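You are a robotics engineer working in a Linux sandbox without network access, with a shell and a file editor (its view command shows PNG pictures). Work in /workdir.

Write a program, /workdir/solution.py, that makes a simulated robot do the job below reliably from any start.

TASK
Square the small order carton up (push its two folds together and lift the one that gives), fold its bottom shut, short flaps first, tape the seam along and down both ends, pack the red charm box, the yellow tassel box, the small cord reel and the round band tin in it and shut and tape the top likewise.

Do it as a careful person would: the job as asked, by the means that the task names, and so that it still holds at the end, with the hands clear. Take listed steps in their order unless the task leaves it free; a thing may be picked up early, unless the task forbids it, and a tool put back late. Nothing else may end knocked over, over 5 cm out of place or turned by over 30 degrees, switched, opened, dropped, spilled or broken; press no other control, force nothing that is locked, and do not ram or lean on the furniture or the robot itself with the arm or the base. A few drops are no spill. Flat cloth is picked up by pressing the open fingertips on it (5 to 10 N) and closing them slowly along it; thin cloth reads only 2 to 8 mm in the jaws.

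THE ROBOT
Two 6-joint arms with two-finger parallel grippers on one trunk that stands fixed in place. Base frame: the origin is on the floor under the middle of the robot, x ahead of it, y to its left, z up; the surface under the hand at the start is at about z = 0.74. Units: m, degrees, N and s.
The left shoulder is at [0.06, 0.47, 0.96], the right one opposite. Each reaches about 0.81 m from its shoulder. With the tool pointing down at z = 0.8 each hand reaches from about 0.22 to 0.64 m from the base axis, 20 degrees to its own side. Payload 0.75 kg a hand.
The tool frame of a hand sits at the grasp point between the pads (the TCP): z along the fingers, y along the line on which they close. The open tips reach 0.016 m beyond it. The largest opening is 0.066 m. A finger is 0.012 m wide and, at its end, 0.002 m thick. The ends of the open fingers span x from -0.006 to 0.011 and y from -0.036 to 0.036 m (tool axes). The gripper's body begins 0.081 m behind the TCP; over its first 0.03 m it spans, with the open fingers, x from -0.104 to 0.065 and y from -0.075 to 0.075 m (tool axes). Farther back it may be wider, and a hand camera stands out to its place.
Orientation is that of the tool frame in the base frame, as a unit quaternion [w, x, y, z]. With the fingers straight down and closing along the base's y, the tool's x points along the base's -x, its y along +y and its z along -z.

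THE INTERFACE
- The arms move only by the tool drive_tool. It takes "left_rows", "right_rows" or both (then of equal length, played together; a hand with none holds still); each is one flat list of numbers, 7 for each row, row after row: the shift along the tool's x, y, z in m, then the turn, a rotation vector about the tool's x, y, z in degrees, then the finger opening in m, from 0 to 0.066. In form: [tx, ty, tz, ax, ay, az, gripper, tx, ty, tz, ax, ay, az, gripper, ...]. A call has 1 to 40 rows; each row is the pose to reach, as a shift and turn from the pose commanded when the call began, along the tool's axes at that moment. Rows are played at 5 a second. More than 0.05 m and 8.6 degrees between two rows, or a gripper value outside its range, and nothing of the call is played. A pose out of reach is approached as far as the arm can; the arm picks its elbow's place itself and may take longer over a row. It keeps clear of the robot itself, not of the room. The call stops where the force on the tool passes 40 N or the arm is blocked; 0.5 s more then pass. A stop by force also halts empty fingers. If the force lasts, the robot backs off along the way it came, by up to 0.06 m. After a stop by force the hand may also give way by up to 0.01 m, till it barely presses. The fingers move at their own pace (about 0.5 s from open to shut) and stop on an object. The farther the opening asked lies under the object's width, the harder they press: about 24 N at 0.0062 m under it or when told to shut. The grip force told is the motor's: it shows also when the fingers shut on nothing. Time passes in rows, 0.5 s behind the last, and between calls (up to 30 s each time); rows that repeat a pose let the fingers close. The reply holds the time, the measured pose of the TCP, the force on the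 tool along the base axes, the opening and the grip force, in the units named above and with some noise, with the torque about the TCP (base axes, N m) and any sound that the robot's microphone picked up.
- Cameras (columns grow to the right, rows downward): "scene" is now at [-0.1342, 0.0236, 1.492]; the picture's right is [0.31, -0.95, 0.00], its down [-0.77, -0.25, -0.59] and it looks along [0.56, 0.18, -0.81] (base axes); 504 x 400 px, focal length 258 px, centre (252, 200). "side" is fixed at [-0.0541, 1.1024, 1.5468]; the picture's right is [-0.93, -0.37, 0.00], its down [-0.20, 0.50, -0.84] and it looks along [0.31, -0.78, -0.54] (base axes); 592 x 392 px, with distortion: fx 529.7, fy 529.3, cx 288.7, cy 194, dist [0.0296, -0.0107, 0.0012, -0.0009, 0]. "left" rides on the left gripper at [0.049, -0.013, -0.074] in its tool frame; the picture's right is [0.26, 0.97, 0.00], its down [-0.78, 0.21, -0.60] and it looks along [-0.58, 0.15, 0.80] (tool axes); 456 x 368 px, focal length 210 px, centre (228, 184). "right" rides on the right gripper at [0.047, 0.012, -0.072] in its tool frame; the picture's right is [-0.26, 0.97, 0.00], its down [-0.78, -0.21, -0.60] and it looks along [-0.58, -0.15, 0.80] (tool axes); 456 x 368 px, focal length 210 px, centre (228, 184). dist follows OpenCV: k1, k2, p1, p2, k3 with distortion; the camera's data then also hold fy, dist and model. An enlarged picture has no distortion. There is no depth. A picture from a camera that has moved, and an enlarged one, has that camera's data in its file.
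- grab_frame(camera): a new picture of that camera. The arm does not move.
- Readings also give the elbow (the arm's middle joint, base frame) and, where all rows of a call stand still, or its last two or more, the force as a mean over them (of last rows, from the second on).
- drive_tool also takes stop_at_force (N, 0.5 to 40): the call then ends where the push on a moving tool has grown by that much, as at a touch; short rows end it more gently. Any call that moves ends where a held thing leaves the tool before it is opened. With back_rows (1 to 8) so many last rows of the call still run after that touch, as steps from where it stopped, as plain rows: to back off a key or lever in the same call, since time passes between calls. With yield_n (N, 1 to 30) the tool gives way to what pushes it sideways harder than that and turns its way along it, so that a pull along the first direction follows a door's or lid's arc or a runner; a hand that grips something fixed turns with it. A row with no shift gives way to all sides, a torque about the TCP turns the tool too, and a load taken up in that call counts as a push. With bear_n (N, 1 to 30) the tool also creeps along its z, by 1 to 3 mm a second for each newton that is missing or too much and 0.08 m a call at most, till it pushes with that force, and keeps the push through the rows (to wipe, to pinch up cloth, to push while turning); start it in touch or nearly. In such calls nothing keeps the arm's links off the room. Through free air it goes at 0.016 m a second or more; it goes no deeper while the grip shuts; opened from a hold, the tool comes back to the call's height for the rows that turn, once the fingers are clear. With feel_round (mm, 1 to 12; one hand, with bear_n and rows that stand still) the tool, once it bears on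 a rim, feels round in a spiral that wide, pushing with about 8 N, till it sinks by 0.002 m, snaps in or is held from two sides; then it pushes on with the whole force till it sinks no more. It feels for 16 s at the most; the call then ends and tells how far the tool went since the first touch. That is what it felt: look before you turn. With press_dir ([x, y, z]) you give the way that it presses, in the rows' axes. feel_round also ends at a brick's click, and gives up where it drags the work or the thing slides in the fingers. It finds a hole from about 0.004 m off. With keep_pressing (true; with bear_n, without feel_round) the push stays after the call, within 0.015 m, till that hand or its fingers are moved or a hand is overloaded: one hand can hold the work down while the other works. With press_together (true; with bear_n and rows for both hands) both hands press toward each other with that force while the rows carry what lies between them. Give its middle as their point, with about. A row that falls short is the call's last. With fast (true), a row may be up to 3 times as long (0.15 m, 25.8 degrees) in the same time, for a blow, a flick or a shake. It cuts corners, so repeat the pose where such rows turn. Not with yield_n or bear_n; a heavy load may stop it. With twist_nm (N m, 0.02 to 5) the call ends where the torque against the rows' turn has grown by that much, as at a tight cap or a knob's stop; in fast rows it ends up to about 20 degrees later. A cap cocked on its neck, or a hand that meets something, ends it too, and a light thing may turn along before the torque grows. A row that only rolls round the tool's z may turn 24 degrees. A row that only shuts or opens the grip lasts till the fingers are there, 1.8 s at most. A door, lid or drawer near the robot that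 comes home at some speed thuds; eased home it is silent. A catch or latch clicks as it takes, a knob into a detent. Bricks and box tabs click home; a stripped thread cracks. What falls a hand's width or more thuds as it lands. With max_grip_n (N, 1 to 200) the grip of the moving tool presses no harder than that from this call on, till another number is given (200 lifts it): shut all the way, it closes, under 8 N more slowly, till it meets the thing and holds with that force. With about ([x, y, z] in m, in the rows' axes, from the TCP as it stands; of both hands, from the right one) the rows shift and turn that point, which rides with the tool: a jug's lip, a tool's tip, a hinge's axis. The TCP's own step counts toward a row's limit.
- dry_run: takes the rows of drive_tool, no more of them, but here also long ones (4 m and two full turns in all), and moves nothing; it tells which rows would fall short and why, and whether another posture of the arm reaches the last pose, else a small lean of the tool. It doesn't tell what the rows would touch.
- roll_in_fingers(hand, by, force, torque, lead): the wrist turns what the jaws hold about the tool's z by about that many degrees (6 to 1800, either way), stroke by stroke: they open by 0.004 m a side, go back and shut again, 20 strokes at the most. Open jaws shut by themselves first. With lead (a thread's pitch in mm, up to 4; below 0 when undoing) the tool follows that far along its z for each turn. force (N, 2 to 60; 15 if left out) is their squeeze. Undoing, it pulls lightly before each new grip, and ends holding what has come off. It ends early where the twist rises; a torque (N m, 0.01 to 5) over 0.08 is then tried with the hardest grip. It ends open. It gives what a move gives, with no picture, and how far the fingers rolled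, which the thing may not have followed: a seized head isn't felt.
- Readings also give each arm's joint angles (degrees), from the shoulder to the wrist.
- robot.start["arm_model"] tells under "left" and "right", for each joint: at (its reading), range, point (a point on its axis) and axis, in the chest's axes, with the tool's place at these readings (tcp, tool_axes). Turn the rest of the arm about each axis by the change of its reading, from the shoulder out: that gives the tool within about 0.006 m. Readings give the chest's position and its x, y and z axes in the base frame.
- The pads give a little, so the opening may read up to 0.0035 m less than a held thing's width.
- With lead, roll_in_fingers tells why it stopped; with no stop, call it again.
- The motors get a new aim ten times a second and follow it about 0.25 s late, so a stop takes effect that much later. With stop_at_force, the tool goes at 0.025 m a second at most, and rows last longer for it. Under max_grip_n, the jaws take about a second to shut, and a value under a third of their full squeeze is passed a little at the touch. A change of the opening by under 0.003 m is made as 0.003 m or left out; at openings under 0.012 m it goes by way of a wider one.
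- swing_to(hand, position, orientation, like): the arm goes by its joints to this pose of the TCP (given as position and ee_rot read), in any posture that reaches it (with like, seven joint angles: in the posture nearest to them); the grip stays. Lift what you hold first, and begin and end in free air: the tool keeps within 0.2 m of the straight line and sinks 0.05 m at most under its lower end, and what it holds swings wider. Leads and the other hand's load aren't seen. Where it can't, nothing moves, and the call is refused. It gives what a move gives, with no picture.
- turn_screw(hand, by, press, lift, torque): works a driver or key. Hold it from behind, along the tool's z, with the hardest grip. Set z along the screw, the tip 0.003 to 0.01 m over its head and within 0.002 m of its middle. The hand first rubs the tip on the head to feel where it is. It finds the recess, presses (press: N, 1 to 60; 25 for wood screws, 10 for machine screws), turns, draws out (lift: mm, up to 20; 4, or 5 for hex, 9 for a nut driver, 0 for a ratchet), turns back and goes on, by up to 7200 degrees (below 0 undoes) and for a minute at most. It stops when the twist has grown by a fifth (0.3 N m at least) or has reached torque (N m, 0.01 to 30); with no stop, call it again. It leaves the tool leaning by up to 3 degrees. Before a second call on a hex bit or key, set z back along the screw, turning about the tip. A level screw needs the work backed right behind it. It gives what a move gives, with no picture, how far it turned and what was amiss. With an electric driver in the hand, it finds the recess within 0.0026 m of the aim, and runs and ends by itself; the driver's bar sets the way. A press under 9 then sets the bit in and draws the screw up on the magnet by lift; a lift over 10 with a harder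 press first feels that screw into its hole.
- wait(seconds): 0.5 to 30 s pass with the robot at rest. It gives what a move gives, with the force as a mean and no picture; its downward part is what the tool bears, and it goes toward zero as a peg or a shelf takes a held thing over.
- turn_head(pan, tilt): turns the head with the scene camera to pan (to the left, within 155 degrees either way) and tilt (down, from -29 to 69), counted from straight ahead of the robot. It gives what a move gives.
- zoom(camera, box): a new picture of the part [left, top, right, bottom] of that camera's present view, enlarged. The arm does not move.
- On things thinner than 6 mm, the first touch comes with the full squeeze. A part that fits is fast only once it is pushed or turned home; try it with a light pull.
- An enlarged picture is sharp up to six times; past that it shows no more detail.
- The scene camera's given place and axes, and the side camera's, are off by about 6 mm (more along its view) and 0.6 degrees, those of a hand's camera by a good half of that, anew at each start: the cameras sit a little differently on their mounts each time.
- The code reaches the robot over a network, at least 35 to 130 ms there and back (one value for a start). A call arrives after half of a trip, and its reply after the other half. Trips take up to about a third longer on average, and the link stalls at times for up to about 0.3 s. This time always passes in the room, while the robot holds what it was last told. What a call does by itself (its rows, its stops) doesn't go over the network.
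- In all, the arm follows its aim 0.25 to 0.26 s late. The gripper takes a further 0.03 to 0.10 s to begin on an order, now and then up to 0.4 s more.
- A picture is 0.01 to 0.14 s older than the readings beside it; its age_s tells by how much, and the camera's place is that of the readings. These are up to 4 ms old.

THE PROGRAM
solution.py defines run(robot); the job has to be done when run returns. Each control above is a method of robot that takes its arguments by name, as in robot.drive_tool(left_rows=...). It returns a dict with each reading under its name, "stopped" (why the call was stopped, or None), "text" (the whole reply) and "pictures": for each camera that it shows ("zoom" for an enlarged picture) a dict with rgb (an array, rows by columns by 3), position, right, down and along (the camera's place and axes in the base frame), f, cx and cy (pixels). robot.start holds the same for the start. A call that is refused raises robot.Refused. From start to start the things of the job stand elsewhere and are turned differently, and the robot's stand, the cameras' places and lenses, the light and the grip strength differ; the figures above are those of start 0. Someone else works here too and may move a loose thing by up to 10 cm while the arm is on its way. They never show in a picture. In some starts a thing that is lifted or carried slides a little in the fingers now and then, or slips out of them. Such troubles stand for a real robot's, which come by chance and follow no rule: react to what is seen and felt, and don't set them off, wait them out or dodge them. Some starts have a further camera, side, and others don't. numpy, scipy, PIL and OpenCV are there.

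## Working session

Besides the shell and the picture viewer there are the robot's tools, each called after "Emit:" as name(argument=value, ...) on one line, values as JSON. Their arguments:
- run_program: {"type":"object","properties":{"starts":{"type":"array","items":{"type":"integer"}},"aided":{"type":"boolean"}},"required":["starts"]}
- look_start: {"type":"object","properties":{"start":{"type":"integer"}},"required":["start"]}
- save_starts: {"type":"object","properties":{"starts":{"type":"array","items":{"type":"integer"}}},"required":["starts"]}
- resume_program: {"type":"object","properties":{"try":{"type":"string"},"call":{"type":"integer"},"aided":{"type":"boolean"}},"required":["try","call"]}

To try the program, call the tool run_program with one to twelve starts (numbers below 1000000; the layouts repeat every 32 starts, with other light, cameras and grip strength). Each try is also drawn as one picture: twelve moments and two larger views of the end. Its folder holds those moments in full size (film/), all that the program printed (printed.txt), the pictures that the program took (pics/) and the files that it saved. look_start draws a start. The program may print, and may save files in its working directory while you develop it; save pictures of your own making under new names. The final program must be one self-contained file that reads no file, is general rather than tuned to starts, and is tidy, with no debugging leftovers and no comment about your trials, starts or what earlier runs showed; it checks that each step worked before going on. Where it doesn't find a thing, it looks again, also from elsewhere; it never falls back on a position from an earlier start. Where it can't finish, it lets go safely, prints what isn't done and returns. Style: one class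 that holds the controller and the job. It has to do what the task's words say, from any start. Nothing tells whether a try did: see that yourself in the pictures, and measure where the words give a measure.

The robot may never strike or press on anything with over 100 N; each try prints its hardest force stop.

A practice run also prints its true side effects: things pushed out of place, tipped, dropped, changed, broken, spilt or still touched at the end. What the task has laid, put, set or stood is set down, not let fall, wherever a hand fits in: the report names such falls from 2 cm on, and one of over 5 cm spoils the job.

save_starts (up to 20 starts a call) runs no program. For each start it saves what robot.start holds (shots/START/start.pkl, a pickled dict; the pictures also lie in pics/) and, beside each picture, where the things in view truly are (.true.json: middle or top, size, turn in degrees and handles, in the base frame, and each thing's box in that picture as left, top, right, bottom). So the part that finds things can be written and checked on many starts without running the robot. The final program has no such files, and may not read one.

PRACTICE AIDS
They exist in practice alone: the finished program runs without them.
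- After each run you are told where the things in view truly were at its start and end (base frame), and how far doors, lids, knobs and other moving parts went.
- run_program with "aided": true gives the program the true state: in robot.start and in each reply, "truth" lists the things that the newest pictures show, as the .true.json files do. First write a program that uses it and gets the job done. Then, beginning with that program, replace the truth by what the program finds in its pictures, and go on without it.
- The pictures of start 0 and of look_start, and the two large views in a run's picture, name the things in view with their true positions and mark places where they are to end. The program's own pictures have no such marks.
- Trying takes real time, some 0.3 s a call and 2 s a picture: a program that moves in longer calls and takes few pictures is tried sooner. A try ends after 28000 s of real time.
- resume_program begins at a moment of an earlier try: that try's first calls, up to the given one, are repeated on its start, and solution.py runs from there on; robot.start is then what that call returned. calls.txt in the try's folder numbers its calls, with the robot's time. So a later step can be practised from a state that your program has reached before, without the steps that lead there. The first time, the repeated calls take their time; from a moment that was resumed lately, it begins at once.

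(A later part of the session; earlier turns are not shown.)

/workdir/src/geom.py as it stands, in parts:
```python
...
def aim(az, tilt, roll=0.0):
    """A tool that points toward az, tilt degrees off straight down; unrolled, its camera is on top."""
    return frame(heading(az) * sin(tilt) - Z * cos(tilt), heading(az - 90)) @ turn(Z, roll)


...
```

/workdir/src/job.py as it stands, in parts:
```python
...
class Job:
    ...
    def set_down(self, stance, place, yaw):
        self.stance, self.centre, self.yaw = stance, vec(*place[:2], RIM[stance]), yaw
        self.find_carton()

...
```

```bash
cd /workdir && cat src/job.py
```

```text
DOWN = aim(0, 0, 180)
FOLD = 0.205  # half the length of the flat carton
END, WALL = 0.122, 0.0868  # half the outer length and width of the squared carton
RIM = {'bottom': 0.927, 'top': 0.843}  # height of the walls' upper edge, by the side that is up
FOLDING = vec(0.385, 0.025, 0), 100.0  # where the carton stands, and its yaw
TAPING = (vec(0.395, -0.07, 0), 148.0), (vec(0.387, -0.085, 0), 144.0), (vec(0.38, -0.1, 0), 139.0)
RED, YELLOW, REEL, TIN, GUN = 'red charm box', 'yellow tassel box', 'small cord reel', 'round band tin', 'tape gun'
SIZE = {RED: vec(0.11, 0.052, 0.036), YELLOW: vec(0.125, 0.045, 0.032), REEL: vec(0.054, 0.054, 0.038),
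        TIN: vec(0.054, 0.054, 0.03), GUN: vec(0.307, 0.125, 0.058)}
GRASP_HEIGHT = 0.027
# The tape gun's axes run from handle to roller, to the left and up, as it lies on the table.
ROLL = vec(0.0345, 0.009, 0)  # from the middle of the gun
ROLLER = vec(0.1415, -0.053, 0)
HANDLE = vec(-0.0355, -0.017, 0)
GUN_TOOL = frame(vec(sin(50), 0, -cos(50)), -Y)  # the hand, once the gun has sagged against it
GUN_TCP = vec(-0.1866, 0.0353, -0.008)  # from the roller


class Job:
    """Squares, shuts, tapes and packs the carton. Its axes are u, along it to the left, and n, across it and away."""

    def __init__(self, robot):
        self.robot, self.now = robot, robot.start
        self.sent, self.goal, self.lead, self.strain = {}, {}, {}, {}
        for hand in HANDS:
            self.rebase(hand)
        self.gap = {hand: OPEN for hand in HANDS}
        self.load = {hand: [] for hand in HANDS}
        self.stance, self.centre, self.yaw = 'flat', vec(0.42, 0, TABLE), 90.0
        self.things = {}  # middle and yaw of what lies on the table
        self.leaflet = block((0.6, -0.45, 0.7), (1.0, 0.35, 1.05))
        self.taping = TAPING[0]
#CTRL
    def obstacles(self):
        boxes = [block((0.15, -1, 0), (1.2, 1, TABLE)), block((-0.4, -0.7, 0), (0.18, 0.7, 0.83)),
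                 self.leaflet, block((0.6, 0.25, 0.7), (0.9, 0.65, 0.88)),
                 block((-0.5, -1.2, 0), (1.2, -0.66, 2))]
        half = {'flat': (FOLD, 0.137, 0.008), 'lying': (0.14, 0.137, 0.177)}.get(self.stance, (END, WALL + 0.01, RIM.get(self.stance, 0) + 0.087 - TABLE))
        boxes.append((vec(*self.centre[:2], TABLE), turn(Z, self.yaw), vec(*half)))
        return boxes + [(middle, turn(Z, yaw), SIZE[name] / 2) for name, (middle, yaw) in self.things.items()]

    def both(self, ways, **options):
        """Moves both hands through a list of (left, right) waypoints."""
        return self.go(left=[w[0] for w in ways], right=[w[1] for w in ways], **options)

    def off_goal(self, hand):
        return norm(self.pose(hand)[0] - self.goal[hand].p)

    def park(self, *hands):
        for hand in hands:
            self.travel(hand, Way(vec(0.33, 0.4 * SIDE[hand], 1.12), DOWN))

    def approach(self, ways):
        for hand, way in zip(HANDS, ways):
            self.travel(hand, way)

    def at(self, along, across, up=0.0):
        return self.centre + heading(self.yaw) * along + heading(self.yaw - 90) * across + Z * up
#SEE
    # ---------------------------------------------------------------- squaring

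    def pusher(self, tip, tilt, force=None):
        """The left fingertips, side by side against the left fold."""
        return tip_at(tip, turn(Z, self.yaw - 90) @ turn(X, -tilt) @ frame(-Z, X), 0.05, force)

    def lifter(self, tip, swivel, tilt, force=None):
        """The lower right fingertip against the right fold; unswivelled, the upper one reaches over the carton."""
        R = turn(Z, self.yaw - 90 + swivel) @ turn(X, tilt) @ DOWN
        return Way(tip - TIP * R[:, 2] + R[:, 1] * OPEN / 2 + heading(self.yaw) * 0.008 * sin(swivel), R, OPEN, force, tip)

    def lifter_tip(self):
        return self.tip('right') - self.pose('right')[1][:, 1] * OPEN / 2

    def touch_table(self, hand, tip):
        """Lowers a hand till it bears on the table; returns the height that its fingertip then reads."""
        for _ in range(4):
            idle = self.force(hand)[2]
            self.go(step=0.004, stop_at_force=5, **{hand: moved(self.goal[hand], Z * (TABLE - 0.015 - tip()[2]))})
            self.note('touch', tip()[2], self.force(hand)[2] - idle)
            if tip()[2] < TABLE + 0.012:
                return tip()[2] - TABLE
        raise Trouble(f'the {hand} hand did not get down to the table')

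    def square(self):
        """Pushes the folds together, lifts the right one and bends the walls past square, so that they spring back to it."""
        def beside(up):
            return self.pusher(self.at(FOLD + 0.02, 0, up), 16), self.lifter(self.at(-FOLD - 0.015, 0, up), -85, 22)

        self.approach(beside(0.08))
        self.find_carton()
        self.both([beside(0.05), beside(0.02)])
        self.settle(*HANDS)
        ground = self.touch_table('left', partial(self.tip, 'left')), self.touch_table('right', self.lifter_tip)
        u = heading(self.yaw)
        self.both([(self.pusher(self.at(FOLD + 0.006, 0, ground[0]), 16, -20 * u - 3 * Z),
                    self.lifter(self.at(-FOLD, 0, ground[1]), -85, 22, 20 * u - 3 * Z))], step=0.006, hold=2)
        left, right = (self.tip('left') - self.centre) @ u, (self.lifter_tip() - self.centre) @ u + 0.008
        self.note('folds', left, right, ground)
        if abs(left - right - 2 * FOLD - 0.006) > 0.025:
            raise Trouble('the fingertips missed the folds')
        slide = np.clip(self.at(left - 0.125, 0)[1] - 0.01, 0, 0.18)

        def opened(angle):
            shift = np.interp(angle, [22, 65], [0, -slide])
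            tilt = np.interp(angle, [48, 85], [16, 46])
            across, down = unit(vec(0.24 + 0.17 * cos(angle), 0.17 * sin(angle)))
            push = min(20, 3.4 / (sin(angle) * across - cos(angle) * down))
            rise = 0.006 * (sin(tilt) - sin(16)) + np.interp(angle, [15, 25], [0, 0.002])
            fold = self.at(right + shift + 0.17 * (1 - cos(angle)), 0, ground[1] + 0.17 * sin(angle) + np.interp(angle, [40, 85], [0.002, -0.018]))
            return (self.pusher(self.at(left + shift, 0, ground[0] + rise), tilt, -push * across * u + Z * np.interp(angle, [15, 25], [-2, 0])),
                    self.lifter(fold, np.interp(angle, [25, 70], [-85, 0]), np.interp(angle, [60, 85], [22, 30]), push * (across * u - down * Z)))

        for angles in ((6, 12, 17, 22), (30, 40, 50), (60, 70, 78, 85)):
            self.both([opened(a) for a in angles], step=0.012, hold=1)
            self.note('opened', angles[-1])
            if max(map(self.off_goal, HANDS)) > 0.03:
                raise Trouble('a fingertip slipped off its fold')
        self.go(hold=7, right=self.goal['right'], bear_n=8, press_dir=list(self.sent['right'][1].T @ -Z), keep_pressing=True)
        self.go(step=0.02, left=[moved(self.goal['left'], shift) for shift in (0.02 * u + 0.015 * Z, 0.13 * u + 0.2 * Z)])
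        self.rebase('right')
        corner = self.lifter_tip() + 0.005 * u
        height = corner[2] - TABLE - 0.002

        def leaning(angle, up):
            return self.lifter(corner - u * height * cos(angle) + Z * (height * (sin(angle) - 1) + up), 0, np.interp(angle, [114, 140], [30, 35]))

        self.go(step=0.01, hold=1, right=[leaning(a, -0.004) for a in (96, 102, 108, 114, 122, 130, 139)])
        self.note('leaning')
        self.call('wait', seconds=10)
        self.go(step=0.015, right=[leaning(a, 0.01) for a in range(130, 60, -10)] + [moved(leaning(70, 0.05), -0.05 * u)])
        self.stance, self.centre = 'lying', self.at(left - slide - 0.11, 0, 0.0885)
        self.find_carton()

    # ---------------------------------------------------------------- carrying the carton

    @staticmethod
    def clamp(middle, yaw, roll=None, tilt=None, force=0.0, out=0.0):
        """Fingertips against both ends. The right ones are a pivot; given a roll, the left ones are open and roll the carton."""
        u = heading(yaw)
        reach = u * (END + 0.003 + out)
        if roll is None:
            return (tip_at(middle + reach, edgewise(yaw + 180, 30, u), 0.0, -force * u),
                    tip_at(middle - reach, edgewise(np.interp(yaw, [110, 150], [yaw, yaw - 25]), 38, u), 0.0, force * u))
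        return (tip_at(middle + reach, turn(u, roll) @ aim(yaw + 180, tilt, 180), 0.06, -force * u),
                tip_at(middle - reach, edgewise(yaw, 60, u), 0.0, force * u))

    def carry(self, poses):
        """Clamps the carton by its ends, takes it through poses (middle, yaw and perhaps roll and tilt) and lets go."""
        first, last = poses[0], poses[-1]
        self.approach(self.clamp(first[0] + 0.03 * Z, *first[1:], out=0.04))
        self.both([self.clamp(*first, out=0.02)])
        self.settle(*HANDS)
        self.both([self.clamp(*first, force=10)], step=0.005, hold=2)
        self.note('clamped')
        if abs(norm(self.tip('left') - self.tip('right')) - 2 * END - 0.006) > 0.025:
            raise Trouble('the hands missed the ends of the carton')
        for pair in zip(poses, poses[1:]):
            self.both([self.clamp(*[a + (b - a) * s for a, b in zip(*pair)], force=10) for s in np.arange(1, 7) / 6], step=0.02)
            self.note('carried')
        self.both([self.clamp(last[0] - 0.004 * Z, *last[1:], force=5)], step=0.005, hold=2)
        self.both([self.clamp(*last, out=0.01), self.clamp(*last, out=0.03), self.clamp(last[0] + 0.03 * Z, *last[1:], out=0.045)], step=0.012)

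    def set_down(self, stance, place, yaw):
        self.stance, self.centre, self.yaw = stance, vec(*place[:2], RIM[stance]), yaw
        self.find_carton()

    def stand_up(self):
        """Rolls the lying carton a quarter turn onto its top flaps."""
        place, yaw = FOLDING
        start, end = self.at(0, 0, 0.035), place + 0.877 * Z + heading(yaw - 90) * 0.035
        self.carry([(start, self.yaw, 90, 90), (start + 0.13 * Z, self.yaw, 90, 90), (end + 0.09 * Z, yaw, 180, 90), (end, yaw, 180, 97)])
        self.set_down('bottom', place, yaw)

    def slide(self, place, yaw):
        """Slides the standing carton along the table, then turns it."""
        start = self.at(0, 0, -0.035)
        end = place + start[2] * Z
        self.carry([(start, self.yaw), (end, self.yaw), (end, yaw)])
        self.set_down(self.stance, place, yaw)

    def swivel(self):
        self.slide(*self.taping)

    def turn_over(self):
        """Turns the carton from its top flaps onto its taped bottom."""
        place, yaw = FOLDING
        self.slide(self.taping[0], yaw)
        start, high = self.at(0, 0, -0.073), place + 0.96 * Z
        self.carry([(start, self.yaw, 180, 100), (start + 0.07 * Z, self.yaw, 180, 95), (high, yaw, 180, 90), (high, yaw, 90, 90),
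                    (high, yaw, 0, 90), (place + 0.816 * Z, yaw, 0, 79)])
        self.set_down('top', place, yaw)

    # ---------------------------------------------------------------- flaps

    def fold_short_flaps(self):
        """Each hand braces an end wall with one finger and bends its flap in with the other, far enough for it to stay flat."""
        def astride(hand, tilt, gap, out, up):
            R = aim(self.yaw + 90 + 90 * SIDE[hand], tilt, 90 * SIDE[hand])
            return tip_at(self.at(SIDE[hand] * (END + out), 0, up) + R[:, 1] * np.sign(R[2, 1]) * gap / 2, R, gap)

        def pair(*pose):
            return [astride(hand, *pose) for hand in HANDS]

        self.approach(pair(50, OPEN, 0.035, 0.03))
        bent = pair(35, OPEN, 0.004, -0.04)
        self.both([pair(50, OPEN, 0.004, -0.012), bent], step=0.012, hold=1)
        self.note('shorts in')
        free = HANDS if self.stance == 'bottom' else ('right',)  # the packed things lie under the left top flap
        for gap in (0.045, 0.02):
            for _ in range(2):
                if not self.go(step=0.008, hold=4, **{hand: astride(hand, 28, gap, 0.003, -0.05) for hand in free}):
                    break
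        self.note('shorts bent')
        self.call('wait', seconds=12)
        self.both([bent, pair(50, OPEN, 0.01, 0), pair(50, OPEN, 0.04, 0.03)], step=0.015)
        self.find_carton()

    def on_flap(self, side, along, angle, R, force=0.0, radius=0.062, out=0.003):
        """Shut fingertips on the outer face of the far (side 1) or near (-1) long flap, folded in by this angle."""
        outward = side * heading(self.yaw - 90)
        edge, face = Z * cos(angle) - outward * sin(angle), outward * cos(angle) + Z * sin(angle)
        return tip_at(self.at(along, side * WALL, 0.002) + edge * radius + face * out, R, 0.0, -face * force)

    def fold_near_flap(self):
        """The left fingers, astride the far flap, brace the carton and keep the left short flap down."""
        def hold(up, out, force=0.0):
            return tip_at(self.at(0.075, WALL + out - 0.025, up), aim(self.yaw + 180, 55, 180), 0.05, -force * heading(self.yaw - 90) - 0.5 * force * Z)

        def push(angle, force=0.0, out=0.003):
            return self.on_flap(-1, 0.06, angle, aim(self.yaw - 80, np.interp(angle, [0, 90], [55, 40]), 90), force, out=out)

        start = 0 if self.stance == 'bottom' else -50
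        self.approach((moved(hold(0.07, 0.02), 0.08 * heading(self.yaw)), push(start, out=0.035)))
        self.go(step=0.012, left=[hold(0.07, 0.02), hold(0, 0.015), hold(-0.006, 0.002)])
        self.note('held')
        self.both([(hold(-0.006, 0.002, 6 * cos(a)), push(a, 6)) for a in range(start, 90, 10)] + [(hold(-0.006, 0.002), push(90, 9))], step=0.012, hold=2)
        self.note('near down')
        self.call('wait', seconds=12)
        self.go(step=0.015, right=[push(a, out=0.008) for a in (75, 60, 45)] + [push(30, out=0.04)])
        self.go(step=0.015, left=[hold(0, 0.015), hold(0.06, 0.02), moved(hold(0.08, 0.02), 0.08 * heading(self.yaw))])
        self.find_carton()

    def fold_far_flap(self):
        def push(angle, force=0.0, out=0.003):
            return self.on_flap(1, 0.03, angle, aim(self.yaw + 102, np.interp(angle, [0, 90], [55, 40]), -90), force, out=out)

        def brace(force=0.0, out=0.003):
            return self.on_flap(-1, 0.03, 0, aim(self.yaw - 90, 28, 90), force, -0.012, out)

        self.approach((push(0, out=0.03), brace(out=0.03)))
        self.both([(push(a, 6), brace(6 * cos(a))) for a in range(0, 90, 10)] + [(push(90, 9), brace())], step=0.012, hold=2)
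        self.note('far down')
        self.call('wait', seconds=12)
        self.both([(push(a, out=0.008), brace(out=0.01)) for a in (75, 60, 45)] + [(push(30, out=0.05), brace(out=0.04))], step=0.015)
        self.find_carton()

    def hold_flaps_shut(self):
        """The open left fingers come down on both sprung long flaps and press them flat."""
        def tent(angle, force=0.0, up=0.0):
            return tip_at(self.at(0.05, 0, 0.004 + 0.064 * cos(angle) + up), aim(self.yaw + 180, 32, 180), min(OPEN, 2 * (WALL - 0.064 * sin(angle))), -force * Z)

        self.travel('left', tent(50, up=0.07))
        self.go(left=tent(50, up=0.035))
        self.settle('left')
        self.go(step=0.008, hold=1, left=[tent(*pose) for pose in ((50, 0), (60, 3), (75, 6), (90, 10), (90, 14))])
        self.note('tent')
        self.find_carton()

    def flare_near_flap(self):
        """Bends the near top flap outward, to make room for a hand in the carton."""
        n = heading(self.yaw - 90)

        def brace(up, out, force=0.0):
            return tip_at(self.at(0.02, WALL - 0.004 - out + OPEN / 2, up), aim(self.yaw + 180, 17, 180), OPEN, force * n)

        def pull(angle, force=0.0, radius=0.062, out=0.008):
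            return self.on_flap(-1, 0.01, -angle, aim(self.yaw, 10, 180), -force, radius, -out)

        self.approach((brace(0.12, 0.022), pull(0, radius=0.125, out=0.03)))
        self.both([(brace(0.025, 0.022), pull(0, out=0.03)), (brace(0.025, 0), pull(0, out=0.014))], step=0.015)
        self.both([(brace(0.025, 0, 5), pull(a, 5, 0.062 + a * 1e-4, 0.006)) for a in range(10, 90, 10)], step=0.012, hold=2)
        self.note('flared')
        self.call('wait', seconds=12)
        self.go(step=0.015, right=[pull(a, out=0.012) for a in (65, 50, 35)] + [pull(15, radius=0.13)])
        self.go(left=[brace(0.025, 0.02), brace(0.13, 0.02)])
        self.find_carton()

    # ---------------------------------------------------------------- taping

    def gun_grasp(self, up=0.0, gap=0.045):
        """The hand over the gun's handle, turned off it as little as the wrist's range demands."""
        middle, yaw = self.things[GUN]
        tip = vec(*middle[:2], TABLE + 0.01) + turn(Z, yaw) @ HANDLE
        options = [turn(Z, yaw + twist) @ turn(X, 0.6 * twist) @ aim(0, pitch) for twist in (0, 3, -3, 6, -6, 9, -9) for pitch in (22, 14)]
        R = max(options, key=lambda R: min(4, *(slack(posture('right', *tip_at(tip + z * Z, R)[:2])) for z in (0, 0.17))))
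        return tip_at(tip + up * Z, R, gap)

    def take_gun(self):
        self.find(GUN)
        self.travel('right', self.gun_grasp(0.09))
        self.find(GUN, 'right')
        self.go(right=self.gun_grasp(0.05))
        self.settle('right')
        self.go(step=0.015, right=self.gun_grasp())
        self.settle('right')
        self.grip('right', 0.0, max_grip_n=200)
        self.call('wait', seconds=1)
        self.note('gun gripped')
        if not 0.014 < self.width('right') < 0.026:
            raise Trouble("the hand missed the tape gun's handle")
        self.go(step=0.02, hold=3, right=self.gun_grasp(0.17, 0.0))
        self.gun_place = self.things.pop(GUN)
        self.load['right'] = [[*GUN_TOOL.T @ (vec(*ball[:3]) - GUN_TCP), ball[3]]
                              for ball in ((0, 0, 0, 0.035), (-0.05, 0.02, 0, 0.04), (-0.107, 0.062, 0, 0.06), (-0.28, 0.036, 0, 0.025))]
        self.gun_tcp = GUN_TCP

    def return_gun(self):
        self.park('left')
        self.things[GUN] = self.gun_place
        path = [self.gun_grasp(*pose) for pose in ((0.17, 0.0), (0.002, 0.0), (0.002, 0.05), (0.1, 0.05))]
        del self.things[GUN]
        self.travel('right', path[0])
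        self.go(step=0.012, hold=2, right=path[1])
        self.go(hold=3, right=path[2])
        self.go(step=0.02, right=path[3])
        self.things[GUN], self.load['right'] = self.gun_place, []

    def roller_at(self, along, up, lean, force=(0, 0)):
        """The gun with its roller in the plane of the seam, leaning toward u and pushing with a force along u and up."""
        u = heading(self.yaw)
        nose, side = -Z * cos(lean) - u * sin(lean), np.cross(Z, u)
        G = np.column_stack([nose, np.cross(side, nose), side])
        roller = self.at(along, 0, up)
        return Way(roller + G @ self.gun_tcp, G @ GUN_TOOL, 0.0, force[0] * u + force[1] * Z, roller)

    def roll(self, *poses):
        self.go(step=0.01, hold=1, right=[self.roller_at(*pose) for pose in poses])
        self.note('roll', poses[-1][:2], 'heard: rip' in self.now['text'])
        return 'heard: rip' in self.now['text']

    def tape(self):
        """Lays the tape up the far end, along the seam and down the near end, then draws the gun away to part it."""
        self.travel('right', self.roller_at(-0.15, 0.04, 5))
        self.find_roller()
        self.go(right=[self.roller_at(-0.152, 0, 0), self.roller_at(-0.15, -0.06, -5)])
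        self.settle('right')
        self.roll((-0.134, -0.06, -5, (8, 0)), (-0.134, 0, -3, (8, 0)), (-0.134, 0.02, 0, (4, 0)), (-0.13, 0.045, 3))
        self.roll((-0.115, 0.04, 3), (-0.11, 0.015, 0, (0, -9)), (-0.025, 0.015, 0, (2, -7)))
        edge = tip_at(self.at(0, 0.075, 0.003), aim(-88, 45, 180), 0.0, -12 * Z)
        self.go(left=moved(self.goal['left'], 0.05 * Z + 0.02 * heading(self.yaw)))
        self.travel('left', moved(edge, 0.035 * Z))
        self.go(step=0.01, hold=1, left=edge)
        self.roll(*[(along, 0.015, lean, (2, -8)) for along, lean in ((0, 5), (0.05, 12), (0.112, 20))])
        self.roll((0.135, 0.02, 30), (0.145, 0.01, 54), (0.14, -0.008, 56), (0.134, -0.012, 56, (-8, 0)), (0.134, -0.055, 56, (-8, 0)))
        self.roll((0.148, -0.035, 54), (0.155, 0.03, 50), (0.135, 0.09, 45))
        self.go(left=moved(edge, 0.06 * Z))

    # ---------------------------------------------------------------- the things to pack

    def grasp(self, name, middle=None):
        """The hand that takes a thing, and its waypoint: across a box, or leaning toward a round thing."""
        middle, yaw = self.things[name][0] if middle is None else middle, self.things[name][1]
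        hand = 'left' if name in (RED, YELLOW) else 'right'
        p, outward = vec(*middle[:2], TABLE + GRASP_HEIGHT), azimuth(middle - shoulder(hand))
        if hand == 'right':
            options = [aim(outward + twist, 32, 180) for twist in (0, 15, -15, 30, -30, 45, -45, 60, -60)]
        else:
            options = [turn(heading(outward - 90), lean) @ frame(-Z, heading(yaw + side)) for lean in (0, 6, 12, 18) for side in (90, -90)]
            options.sort(key=lambda R: R[2, 0] > 0.03)
        boxes = [box for box in self.obstacles()[1:] if box[0] is not self.things[name][0]]

        def worth(R):
            qs = np.array([posture(hand, p + z * Z, R) for z in (0, 0.08)])
            centres, radii = arm_shape(hand, qs, hand_shape(OPEN))
            return min(4, *map(slack, qs)) + 400 * min(0.008, *((box_distance(centres, box) - radii).min() for box in boxes))

        return hand, Way(p, max(options, key=worth), OPEN)

    def pick(self, name):
        self.find(name)
        hand, way = self.grasp(name)
        self.travel(hand, moved(way, 0.08 * Z))
        self.find(name, hand)
        hand, way = self.grasp(name)
        self.go(**{hand: moved(way, 0.045 * Z)})
        self.settle(hand)
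        self.go(step=0.012, **{hand: way})
        self.note('at', name)
        self.grip(hand, 0.0, max_grip_n=12)
        self.call('wait', seconds=1)
        self.note('gripped', name)
        if abs(self.width(hand) - SIZE[name][1]) > 0.007:
            raise Trouble(f'the hand missed the {name}')
        return hand, way._replace(gap=0.0)

    def free_room(self, name, middle):
        """How far a thing at this place would keep from the room that the work needs, and from the other things."""
        length, width, _ = SIZE[name]
        points = middle + np.outer(np.linspace(-1, 1, 3) * (length - width) / 2, heading(self.things[name][1]))
        radius = width / 2 * (1 if length == width else 1.3)
        needed = [(vec(*place[:2], TABLE), turn(Z, yaw), vec(END + 0.03, WALL + 0.03, 1)) 
                  for place, yaw in (FOLDING, self.taping, (self.taping[0], 100), (self.taping[0], 125))]
        needed += [(self.at(side * FOLD, 0), turn(Z, self.yaw), vec(0.04, reach, 1)) for side, reach in ((1, 0.045), (-1, 0.03))]
        others = [(m, turn(Z, yaw), SIZE[other] / 2) for other, (m, yaw) in self.things.items() if other != name]
        others.append((self.centre, turn(Z, self.yaw), vec(FOLD - 0.015, 0.125, 1)))
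        return [min(box_distance(points, box).min() for box in boxes) - radius for boxes in (needed, others)]

    def make_room(self):
        """Chooses where to tape, and moves aside what lies at the folds or where the carton is to stand."""
        def room(place, yaw):
            gun, gun_yaw = self.things[GUN]
            roll = box_distance(gun + turn(Z, gun_yaw) @ ROLL, (place + TABLE * Z, turn(Z, yaw), vec(END, WALL, 1))) - 0.055
            return min(0.025, roll, box_distance(place + 0.9 * Z - 0.27 * heading(yaw), self.leaflet))

        self.taping = max(TAPING, key=lambda choice: room(*choice))
        for name in (RED, YELLOW, REEL, TIN):
            middle = self.things[name][0]
            if self.free_room(name, middle)[0] >= 0:
                continue
            places = [vec(x, y, middle[2]) for x in np.arange(max(0.27, self.centre[0] - 0.15), min(self.leaflet[0][0] - self.leaflet[2][0] - 0.06, 0.59), 0.01)
                      for y in np.arange(0.1, 0.5, 0.01) * np.sign(middle[1] - self.centre[1])]
            place = max(places, key=lambda p: min(0, *(self.free_room(name, p) - vec(0.012, 0.03))) - 0.02 * norm(p - middle))
            hand, way = self.pick(name)
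            there = Way(vec(*place[:2], way.p[2]), way.R, 0.0)
            if hand == 'right':
                there = self.grasp(name, place)[1]._replace(gap=0.0)
            self.note('aside', name, middle, place)
            up = 0.05 * Z
            self.go(step=0.02, **{hand: [moved(way, up), moved(there, up)]})
            self.go(step=0.01, hold=1, **{hand: moved(there, -0.002 * Z)})
            self.grip(hand, OPEN)
            self.go(**{hand: Way(there.p + 0.08 * Z, there.R)})
            self.things[name] = place, self.things[name][1]
            self.park(hand)

    def pack(self, name):
        """The boxes go side by side at the left end, and the round things on top of the red one."""
        self.park('right' if name in (RED, YELLOW) else 'left')
        hand, taken = self.pick(name)
        self.go(step=0.02, **{hand: moved(taken, 0.08 * Z)})
        del self.things[name]
        self.load[hand] = [[x, 0, 0.005, 0.032] for x in np.linspace(-1, 1, 3) * (SIZE[name][0] - 0.05) / 2]
        self.find_carton()
        u = heading(self.yaw)
        along, across, base, lean = {YELLOW: (0.03, 0.035, 0, 22), RED: (0.03, -0.028, 0, -8), TIN: (0.06, -0.028, 0.036, 0), REEL: (0.001, -0.028, 0.036, 0)}[name]
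        pitch = np.degrees(np.arctan2(taken.R[2, 0], -taken.R[2, 2]))
        R = turn(u, -lean) @ aim(self.yaw + (180 if hand == 'left' else 0), -pitch, 180)
        way = Way(self.at(along, across, -0.0955 + base + GRASP_HEIGHT + SIZE[name][1] / 2 * sin(abs(lean))), R, 0.0)
        above = moved(way, 0.19 * Z - 0.015 * heading(self.yaw - 90))
        self.travel(hand, above)
        self.go(step=0.02, **{hand: moved(way, 0.04 * Z)})
        self.settle(hand)
        self.go(step=0.008, hold=1, **{hand: moved(way, -0.002 * Z)})
        self.note('placed', name)
        self.grip(hand, min(OPEN, SIZE[name][1] + 0.012))
        self.load[hand] = []
        self.go(step=0.015, **{hand: [Way(way.p + 0.04 * Z, R), Way(above.p, R)]})

    def plan(self):
        def shutting(side):
            return [(f'fold the short {side} flaps', self.fold_short_flaps), (f'fold the near {side} flap', self.fold_near_flap),
                    (f'turn the carton for taping the {side}', self.swivel), (f'fold the far {side} flap', self.fold_far_flap),
                    (f'hold the {side} shut', self.hold_flaps_shut), ('take the tape gun', self.take_gun),
                    (f'tape the {side}', self.tape), ('put the tape gun back', self.return_gun)]

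        return [('find the things', self.survey), ('make room', self.make_room), ('square the carton', self.square),
                ('stand the carton up', self.stand_up), *shutting('bottom'), ('turn the carton over', self.turn_over),
                ('open the top wide', self.flare_near_flap),
                *[(f'pack the {name}', partial(self.pack, name)) for name in (YELLOW, RED, TIN, REEL)], *shutting('top'),
                ('clear the hands', partial(self.park, *HANDS))]

    def run(self):
        for _, step in self.plan():
            step()
```

```bash
cd /workdir && cat dev/aided.py tools/offline.py mka.sh tools/log.sh
```

```text
import time, pickle, json, os, traceback
LAY = pickle.load(open('/workdir/dev/layouts.pkl', 'rb')); BACK = pickle.load(open('/workdir/dev/back.pkl', 'rb'))
def _f(v, k=1000): return ','.join('%.0f' % (x * k) for x in np.ravel(v))

class Dev(Job):
    def __init__(self, robot):
        self.calls = 0; self.T = {}; self.seen = {}; self.out = open('log.txt', 'w', buffering=1); self.sounds = []
        super().__init__(robot); self.take(robot.start)
    def say(self, *a): print(*a, file=self.out)
    def take(self, r):
        self.seen = {t['name'].replace('small order carton ', ''): t for t in r.get('truth') or []}; self.T.update(self.seen)
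    def call(self, name, **kw):
        r = super().call(name, **kw); self.calls += 1
        if r.get('pictures'): self.take(r)
        for l in r['text'].split('\n'):
            if 'heard' in l: self.sounds.append(l.split('heard:')[-1].strip()[:30])
            elif name == 'drive_tool' and not r.get('stopped') and not l.startswith(('t:', 'left_', 'right_', 'chest', 'head', 'left joints', 'right joints', 'stops so far')): self.say('   TEXT', self.calls, l[:130])
        if r.get('stopped'): self.say('   STOP', self.calls, str(r['stopped'])[:110])
        return r
    def peek(self, P=None, half=.3):
        if not hasattr(self, 'view'): self.view = {k: v for k, v in self.call('grab_frame', camera='scene')['pictures']['scene'].items() if k != 'rgb'}
        p = self.view; d = (self.centre if P is None else vec(*P)) - p['position']; z = d @ p['along']
        u, v = p['cx'] + p['f'] * (d @ p['right']) / z, p['cy'] + p['f'] * (d @ p['down']) / z
        h = min(half * p['f'] / z, 252); k = 400 / 504; u = np.clip(u, h, 504 - h); v = np.clip(v, h * k, 400 - h * k)
        return self.call('zoom', camera='scene', box=[int(round(x)) for x in (u - h, v - h * k, u + h, v + h * k)])['pictures']['zoom']
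    def true_carton(self):
        T = self.T
        if self.stance == 'flat':
            a, b = vec(*T['left wall']['centre']), vec(*T['back wall']['centre'])
            return vec(*((.17 * a + .24 * b) / .41)[:2], TABLE), azimuth(a - b)
        if 'small order carton' not in self.seen: self.say('   no front wall'); return self.centre, self.yaw
        f = T['small order carton']; yaw = self.yaw + wrap(f['yaw'] - self.yaw, 180)
        if self.stance == 'lying': return vec(*f['centre'][:2], .8285), yaw
        return vec(*f['centre'][:2], RIM[self.stance]) + heading(yaw - 90) * .085 * (1 if self.stance == 'bottom' else -1), yaw
    def state(self):
        s = ''
        if 'left wall' in self.seen: s += 'wall%.0f' % self.seen['left wall']['now']
        if self.stance in RIM:
            for n, t in self.seen.items():
                if n.endswith(self.stance + ' flap'):
                    d = vec(*t['pivot']) - self.centre; a, b = d @ heading(self.yaw), d @ heading(self.yaw - 90)
                    s += ' ' + ({'left': 'L', 'right': 'R'}.get(n.split()[0]) or ('F' if b > 0 else 'N')) + '%.0f' % t['now']
        f = self.seen.get('small order carton')
        if f and self.stance != 'flat':
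            c, yaw = self.true_carton(); d = c - self.centre
            s += ' d(%s) yaw%.0f z%.0f t%s' % (_f([d @ heading(self.yaw), d @ heading(self.yaw - 90)]), yaw, f['centre'][2] * 1000, f.get('tilt'))
        return s
    def note(self, tag, *a):
        self.peek(self.things[a[0]][0] if a and isinstance(a[0], str) and a[0] in self.things else self.things[GUN][0] if tag == 'gun gripped' else None)
        s = f'[{self.calls}|{self.now["t"]:.0f}] {tag} ' + ' '.join(x.split()[-2] if isinstance(x, str) else str(np.round(x, 3).tolist()).replace(' ', '') for x in a) + ':'
        for h in HANDS:
            if norm(self.goal[h].p - vec(0.33, 0.4 * SIDE[h], 1.12)) > .01: s += f' {h[0].upper()} e({_f(self.pose(h)[0] - self.goal[h].p)}) F({_f(self.force(h), 1)}) g{self.width(h) * 1000:.0f}'
        if a and isinstance(a[0], str) and a[0] in self.seen:
            t = self.seen[a[0]]; h = 'left' if 'box' in a[0] else 'right'; s += f' item-tcp({_f((vec(*t["centre"]) - self.pose(h)[0]) @ self.pose(h)[1])}) t{t.get("tilt")}'
        else: s += ' | ' + self.state()
        self.say(s, *dict.fromkeys(self.sounds)); self.sounds = []
    def survey(self):
        self.call('turn_head', pan=0, tilt=50); self.park(*HANDS); self.peek([.42, 0, .74], .62)
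        self.centre, self.yaw = self.true_carton()
        for n in (RED, YELLOW, REEL, TIN, GUN): self.truth(n)
        k = min(LAY, key=lambda k: sum(norm(vec(*LAY[k][0][n]['centre']) - self.things[n][0]) for n in (RED, YELLOW, REEL, TIN)))
        self.leaflet = block((BACK[k] + .015, self.centre[1] - .22, .7), (1, self.centre[1] + .25, 1.05))
    def truth(self, n):
        t = self.T['red ' + n if n == GUN else n]; self.things[n] = vec(*t['centre']), t['yaw']
    def find(self, name, hand=None):
        old = self.things[name][0]; self.peek(old, .25); self.truth(name)
        if norm(old - self.things[name][0]) > .004: self.say('   moved', name, _f(self.things[name][0] - old))
    def find_carton(self):
        self.peek(); self.say(f'[{self.calls}]   carton', self.state()); self.centre, self.yaw = self.true_carton()
    def find_roller(self):
        self.peek(); t = self.seen.get('red tape gun'); p, R = self.pose('right'); G = R @ GUN_TOOL.T
        if t: self.say('   gun centre off', _f((vec(*t['centre']) - (p - G @ (GUN_TCP + ROLLER))) @ G), t['yaw'], t['tilt'], 'read tilt %.0f' % np.degrees(np.arccos(G[2, 2])))
    def inside(self):
        self.peek(half=.2); s = ''
        for n in (YELLOW, RED, TIN, REEL):
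            if n not in self.things and n in self.seen:
                t = self.seen[n]; d = vec(*t['centre']) - self.centre
                s += ' %s(%s) y%.0f t%s' % (n.split()[-2], _f([d @ heading(self.yaw), d @ heading(self.yaw - 90), d[2]]), wrap(t['yaw'] - self.yaw, 180), t.get('tilt'))
        self.say('   inside', s, self.state())
    def run(self):
        first, last = 0, LAST
        if self.robot.start['t'] > 0:
            first = RESUME[1]; self.__dict__.update(pickle.load(open(f'/workdir/runs/{RESUME[0]}/st{first}.pkl', 'rb'))); self.goal = {h: Way(*w) for h, w in self.goal.items()}
        for i, (what, step) in list(enumerate(self.plan()))[first:last]:
            d = {k: v for k, v in self.__dict__.items() if k not in ('robot', 'now', 'out')}; d['goal'] = {h: tuple(w) for h, w in self.goal.items()}
            pickle.dump(d, open(f'st{i}.pkl', 'wb')); self.say(f'## {i} {what} @{self.calls}')
            try: step()
            except Exception as e:
                self.say('FAILED', repr(e), [f'{f.name}:{f.lineno}' for f in traceback.extract_tb(e.__traceback__)][1:]); self.note('end'); return
            if what.startswith('pack'): self.inside()

def run(robot):
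    Dev(robot).run()
"""kinematic check of the job on the saved layouts: offline.py [layouts]"""
import sys,pickle,inspect,re
src=open('src/geom.py').read()+open('src/job.py').read().replace('#CTRL','\n'+open('src/ctrl.py').read()).replace('#SEE','')
exec(src); exec(open('tools/chk.py').read())
LAY=pickle.load(open('dev/layouts.pkl','rb'))
STEPS=('square','stand_up','slide','turn_over','fold_short_flaps','fold_near_flap','fold_far_flap','hold_flaps_shut','flare_near_flap','take_gun','tape','return_gun','pack','pick','park','survey','make_room','move_aside')
ERR={}; BACK=pickle.load(open('dev/back.pkl','rb'))
ASIDE=[]
class R0:
    def __init__(s,st): s.start=dict(st)
class Off(Job):
    def __init__(s,k):
        s.T,st=LAY[k]; super().__init__(R0(st)); s.log={}; s.w={}; s.k=k
    def call(s,name,**kw): return s.now
    def note(s,*a):
        if a[0]=='aside': ASIDE.append('%d:%s%.0f'%(s.k,a[1].split()[-2][0],100*norm(a[2]-a[3]))+('!%.0f,%.0f'%tuple(vec(*s.free_room(a[1],a[3]))*1000) if min(s.free_room(a[1],a[3])-vec(.011,.029))<0 else ''))
    def play(s,tracks,**kw):
        for h in tracks:
            g=s.goal[h]; x,y,z,w=Rotation.from_matrix(g.R).as_quat(); s.now[h+'_position']=g.p; s.now[h+'_ee_rot']=[w,x,y,z]; s.gap[h]=tracks[h][-1][2]; s.sent[h]=g[:2]
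    def width(s,h):
        f=inspect.stack()[1].frame.f_locals
        return SIZE[f['name']][1] if 'name' in f else .02
    def command(s,h,before,q,strain):
        f=sys._getframe(); names=[]
        while f: names.append(f.f_code.co_name); f=f.f_back
        step=[n for n in names if n in STEPS][0]; tr='travel' in names
        s.log.setdefault((s.stance[0]+':'+step+('/t' if tr else ''),h),[]).append((q,s.gap[h],list(s.load[h]),dict(s.things),s.joints(OTHER[h])))
        return forward(h,q)
    def survey(s):
        a,b=vec(*s.T['left wall']['centre']),vec(*s.T['back wall']['centre']); s.centre=vec(*((.17*a+.24*b)/.41)[:2],TABLE); s.yaw=azimuth(a-b)
        for n in (RED,YELLOW,REEL,TIN): s.things[n]=vec(*s.T[n]['centre']),s.T[n]['yaw']
        g=s.T.get('red tape gun',{'centre':[s.centre[0]+.03,min(s.centre[1]-.39,-.33),.769],'yaw':(s.k*7)%19-8}); s.things[GUN]=vec(*g['centre']),g['yaw']; s.leaflet=block((BACK[s.k]+.015,s.centre[1]-.22,.7),(1,s.centre[1]+.25,1.05)); s.park(*HANDS)
    def travel(s,h,way):
        try: super().travel(h,way)
        except Trouble as e:
            f=[x.function for x in inspect.stack() if x.function in STEPS][0]; ERR.setdefault((s.stance,f,str(e)),[]).append((s.k,posture(h,way.p,way.R).round().astype(int).tolist()))
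            s.goal[h]=way; s.play({h:[(0,0,way.gap or 0)]})
    def find_carton(s): pass
    def find(s,*a): pass
    def find_roller(s): pass
FIX=dict(table=block((.1,-1,0),(1,1,.74)),plat=block((-.4,-1,0),(.18,1,.83)))
out={}
for k in [int(a) for a in sys.argv[1:]] or [k for k in range(32) if k!=27]:
    j=Off(k)
    try: j.run()
    except Trouble as e: print(k,'TROUBLE',e,[f.name for f in __import__('traceback').extract_tb(sys.exc_info()[2])][2:],j.stance)
    for (tag,h),rows in j.log.items():
        o=out.setdefault((tag,h),{})
        def put(key,v):
            if key not in o or v<o[key][0]: o[key]=(v,k)
        for q,gap,load,things,qo in rows[::2]+rows[-1:]:
            d=np.minimum(q-LOWEST,HIGHEST-q); put('q%d'%(d.argmin()+1),d.min()) if d.min()>=3 or not put('q%d'%(d.argmin()+1),d.min()) else 0; o.setdefault('_',{}).setdefault('q%d'%(d.argmin()+1),{})[round(d.min(),6),k]=q
            p,R=forward(h,q)
            if not hasattr(j,'P'): j.P={g:np.vstack([v[::2] for n,v in parts(g,.05).items() if n!='fing']) for g in HANDS}
            C=p+j.P[h]@R.T; c,r=arm_shape(h,q,np.array(load+[[0,0,-.2,.035]]))
            for n,b in list(FIX.items())+[('leaf',j.leaflet)]+[(n.split()[-2][:4],(m,turn(Z,y),SIZE[n]/2)) for n,(m,y) in things.items()]:
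                put(n,1000*min(box_distance(C,b).min(),(box_distance(c[0],b)-r)[(len(load) if n=='table' else 0):].min()))
print(*ASIDE)
for k,v in ERR.items(): print(k,len(v),v[:2])
for (tag,h),o in out.items():
    Q=o.pop('_'); bad=' '.join('%s=%.0f(%d)'%(n,v,k) +(str(Q[n][round(v,6),k].round().astype(int).tolist()).replace(' ','') if n[0]=='q' else '') for n,(v,k) in o.items() if v<(1 if n[0]=='q' else 12))
    if bad: print(tag,h[0],bad)
#!/bin/bash
# mka.sh LAST [run step]: aided build
cd /workdir; python3 - "$@" <<'P'
import sys,os
a=sys.argv[1:]
see=open('src/see.py').read() if os.path.exists('src/see.py') and os.environ.get('SEE') else ''
s=open('src/geom.py').read()+open('src/job.py').read().replace('#CTRL','\n'+open('src/ctrl.py').read()).replace('#SEE',see)
s+=f'\n\nLAST={a[0]}; RESUME={(a[1],int(a[2])) if len(a)>1 else None}\n'+open('dev/aided.py').read()
open('solution.py','w').write(s)
P
python3 -m py_compile solution.py
#!/bin/bash
# log.sh [regex] : logs of the last run
cd /workdir; N=$(ls runs | tail -1 | cut -d_ -f1); for d in runs/${N}_*; do echo "== $d"; sed -n "/${1:-.}/,\$p" $d/log.txt | cut -c1-190; done
```

```bash
cd /workdir && python3 - <<'P'
import re
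s=open('src/job.py').read()
s=s.replace("np.interp(angle, [0, 90], [55, 40]), -90), force, out=out)\n\n        def brace","np.interp(angle, [0, 90], [55, 40]), 90), force, out=out)\n\n        def brace")
s=s.replace("aim(self.yaw - 90, 28, 90), force, -0.012, out)","aim(self.yaw - 90, 24, 90), force, -0.012, out)")
s=s.replace("(high, yaw, 0, 90), (place + 0.816 * Z, yaw, 0, 79)])\n        self.set_down('top', place, yaw)","(high, yaw - 5, 0, 90), (place + 0.816 * Z, yaw - 5, 0, 79)])\n        self.set_down('top', place, yaw - 5)")
open('src/job.py','w').write(s)
P
python3 tools/offline.py 0 7 24 3
```

```text
0:c24 0:b4 7:b3 24:c8 24:t4 3:b10
f:make_room r plat=9(0)
f:square l table=3(24) char=8(7)
l:stand_up l char=7(3)
b:slide/t r leaf=-12(7) q3=-2(0)[20,59,26,38,103,-37]
b:slide r leaf=-12(7) q3=-4(0)[20,61,24,38,105,-36]
b:fold_far_flap/t r q3=-1(0)[18,56,27,38,106,-38] leaf=-4(7)
b:tape r q3=-4(7)[93,41,24,-58,99,7] leaf=8(7)
b:return_gun/t r q3=-1(7)[94,36,27,-59,101,7]
b:turn_over l char=-9(7)
t:pick r plat=9(0)
t:slide r leaf=-21(7)
t:fold_far_flap/t r leaf=-16(7)
t:tape r leaf=8(7)
```

```bash
cd /workdir && python3 - <<'P'
s=open('src/job.py').read()
s=s.replace("[yaw, yaw - 25]), 38, u)","[yaw, yaw - 25]), 30, u)")
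s=s.replace("*first[1:], out=0.04))","*first[1:], out=0.035))").replace("*last[1:], out=0.045)]","*last[1:], out=0.035)]")
open('src/job.py','w').write(s)
P
./mka.sh 99 && echo ok
```

```text
ok
```

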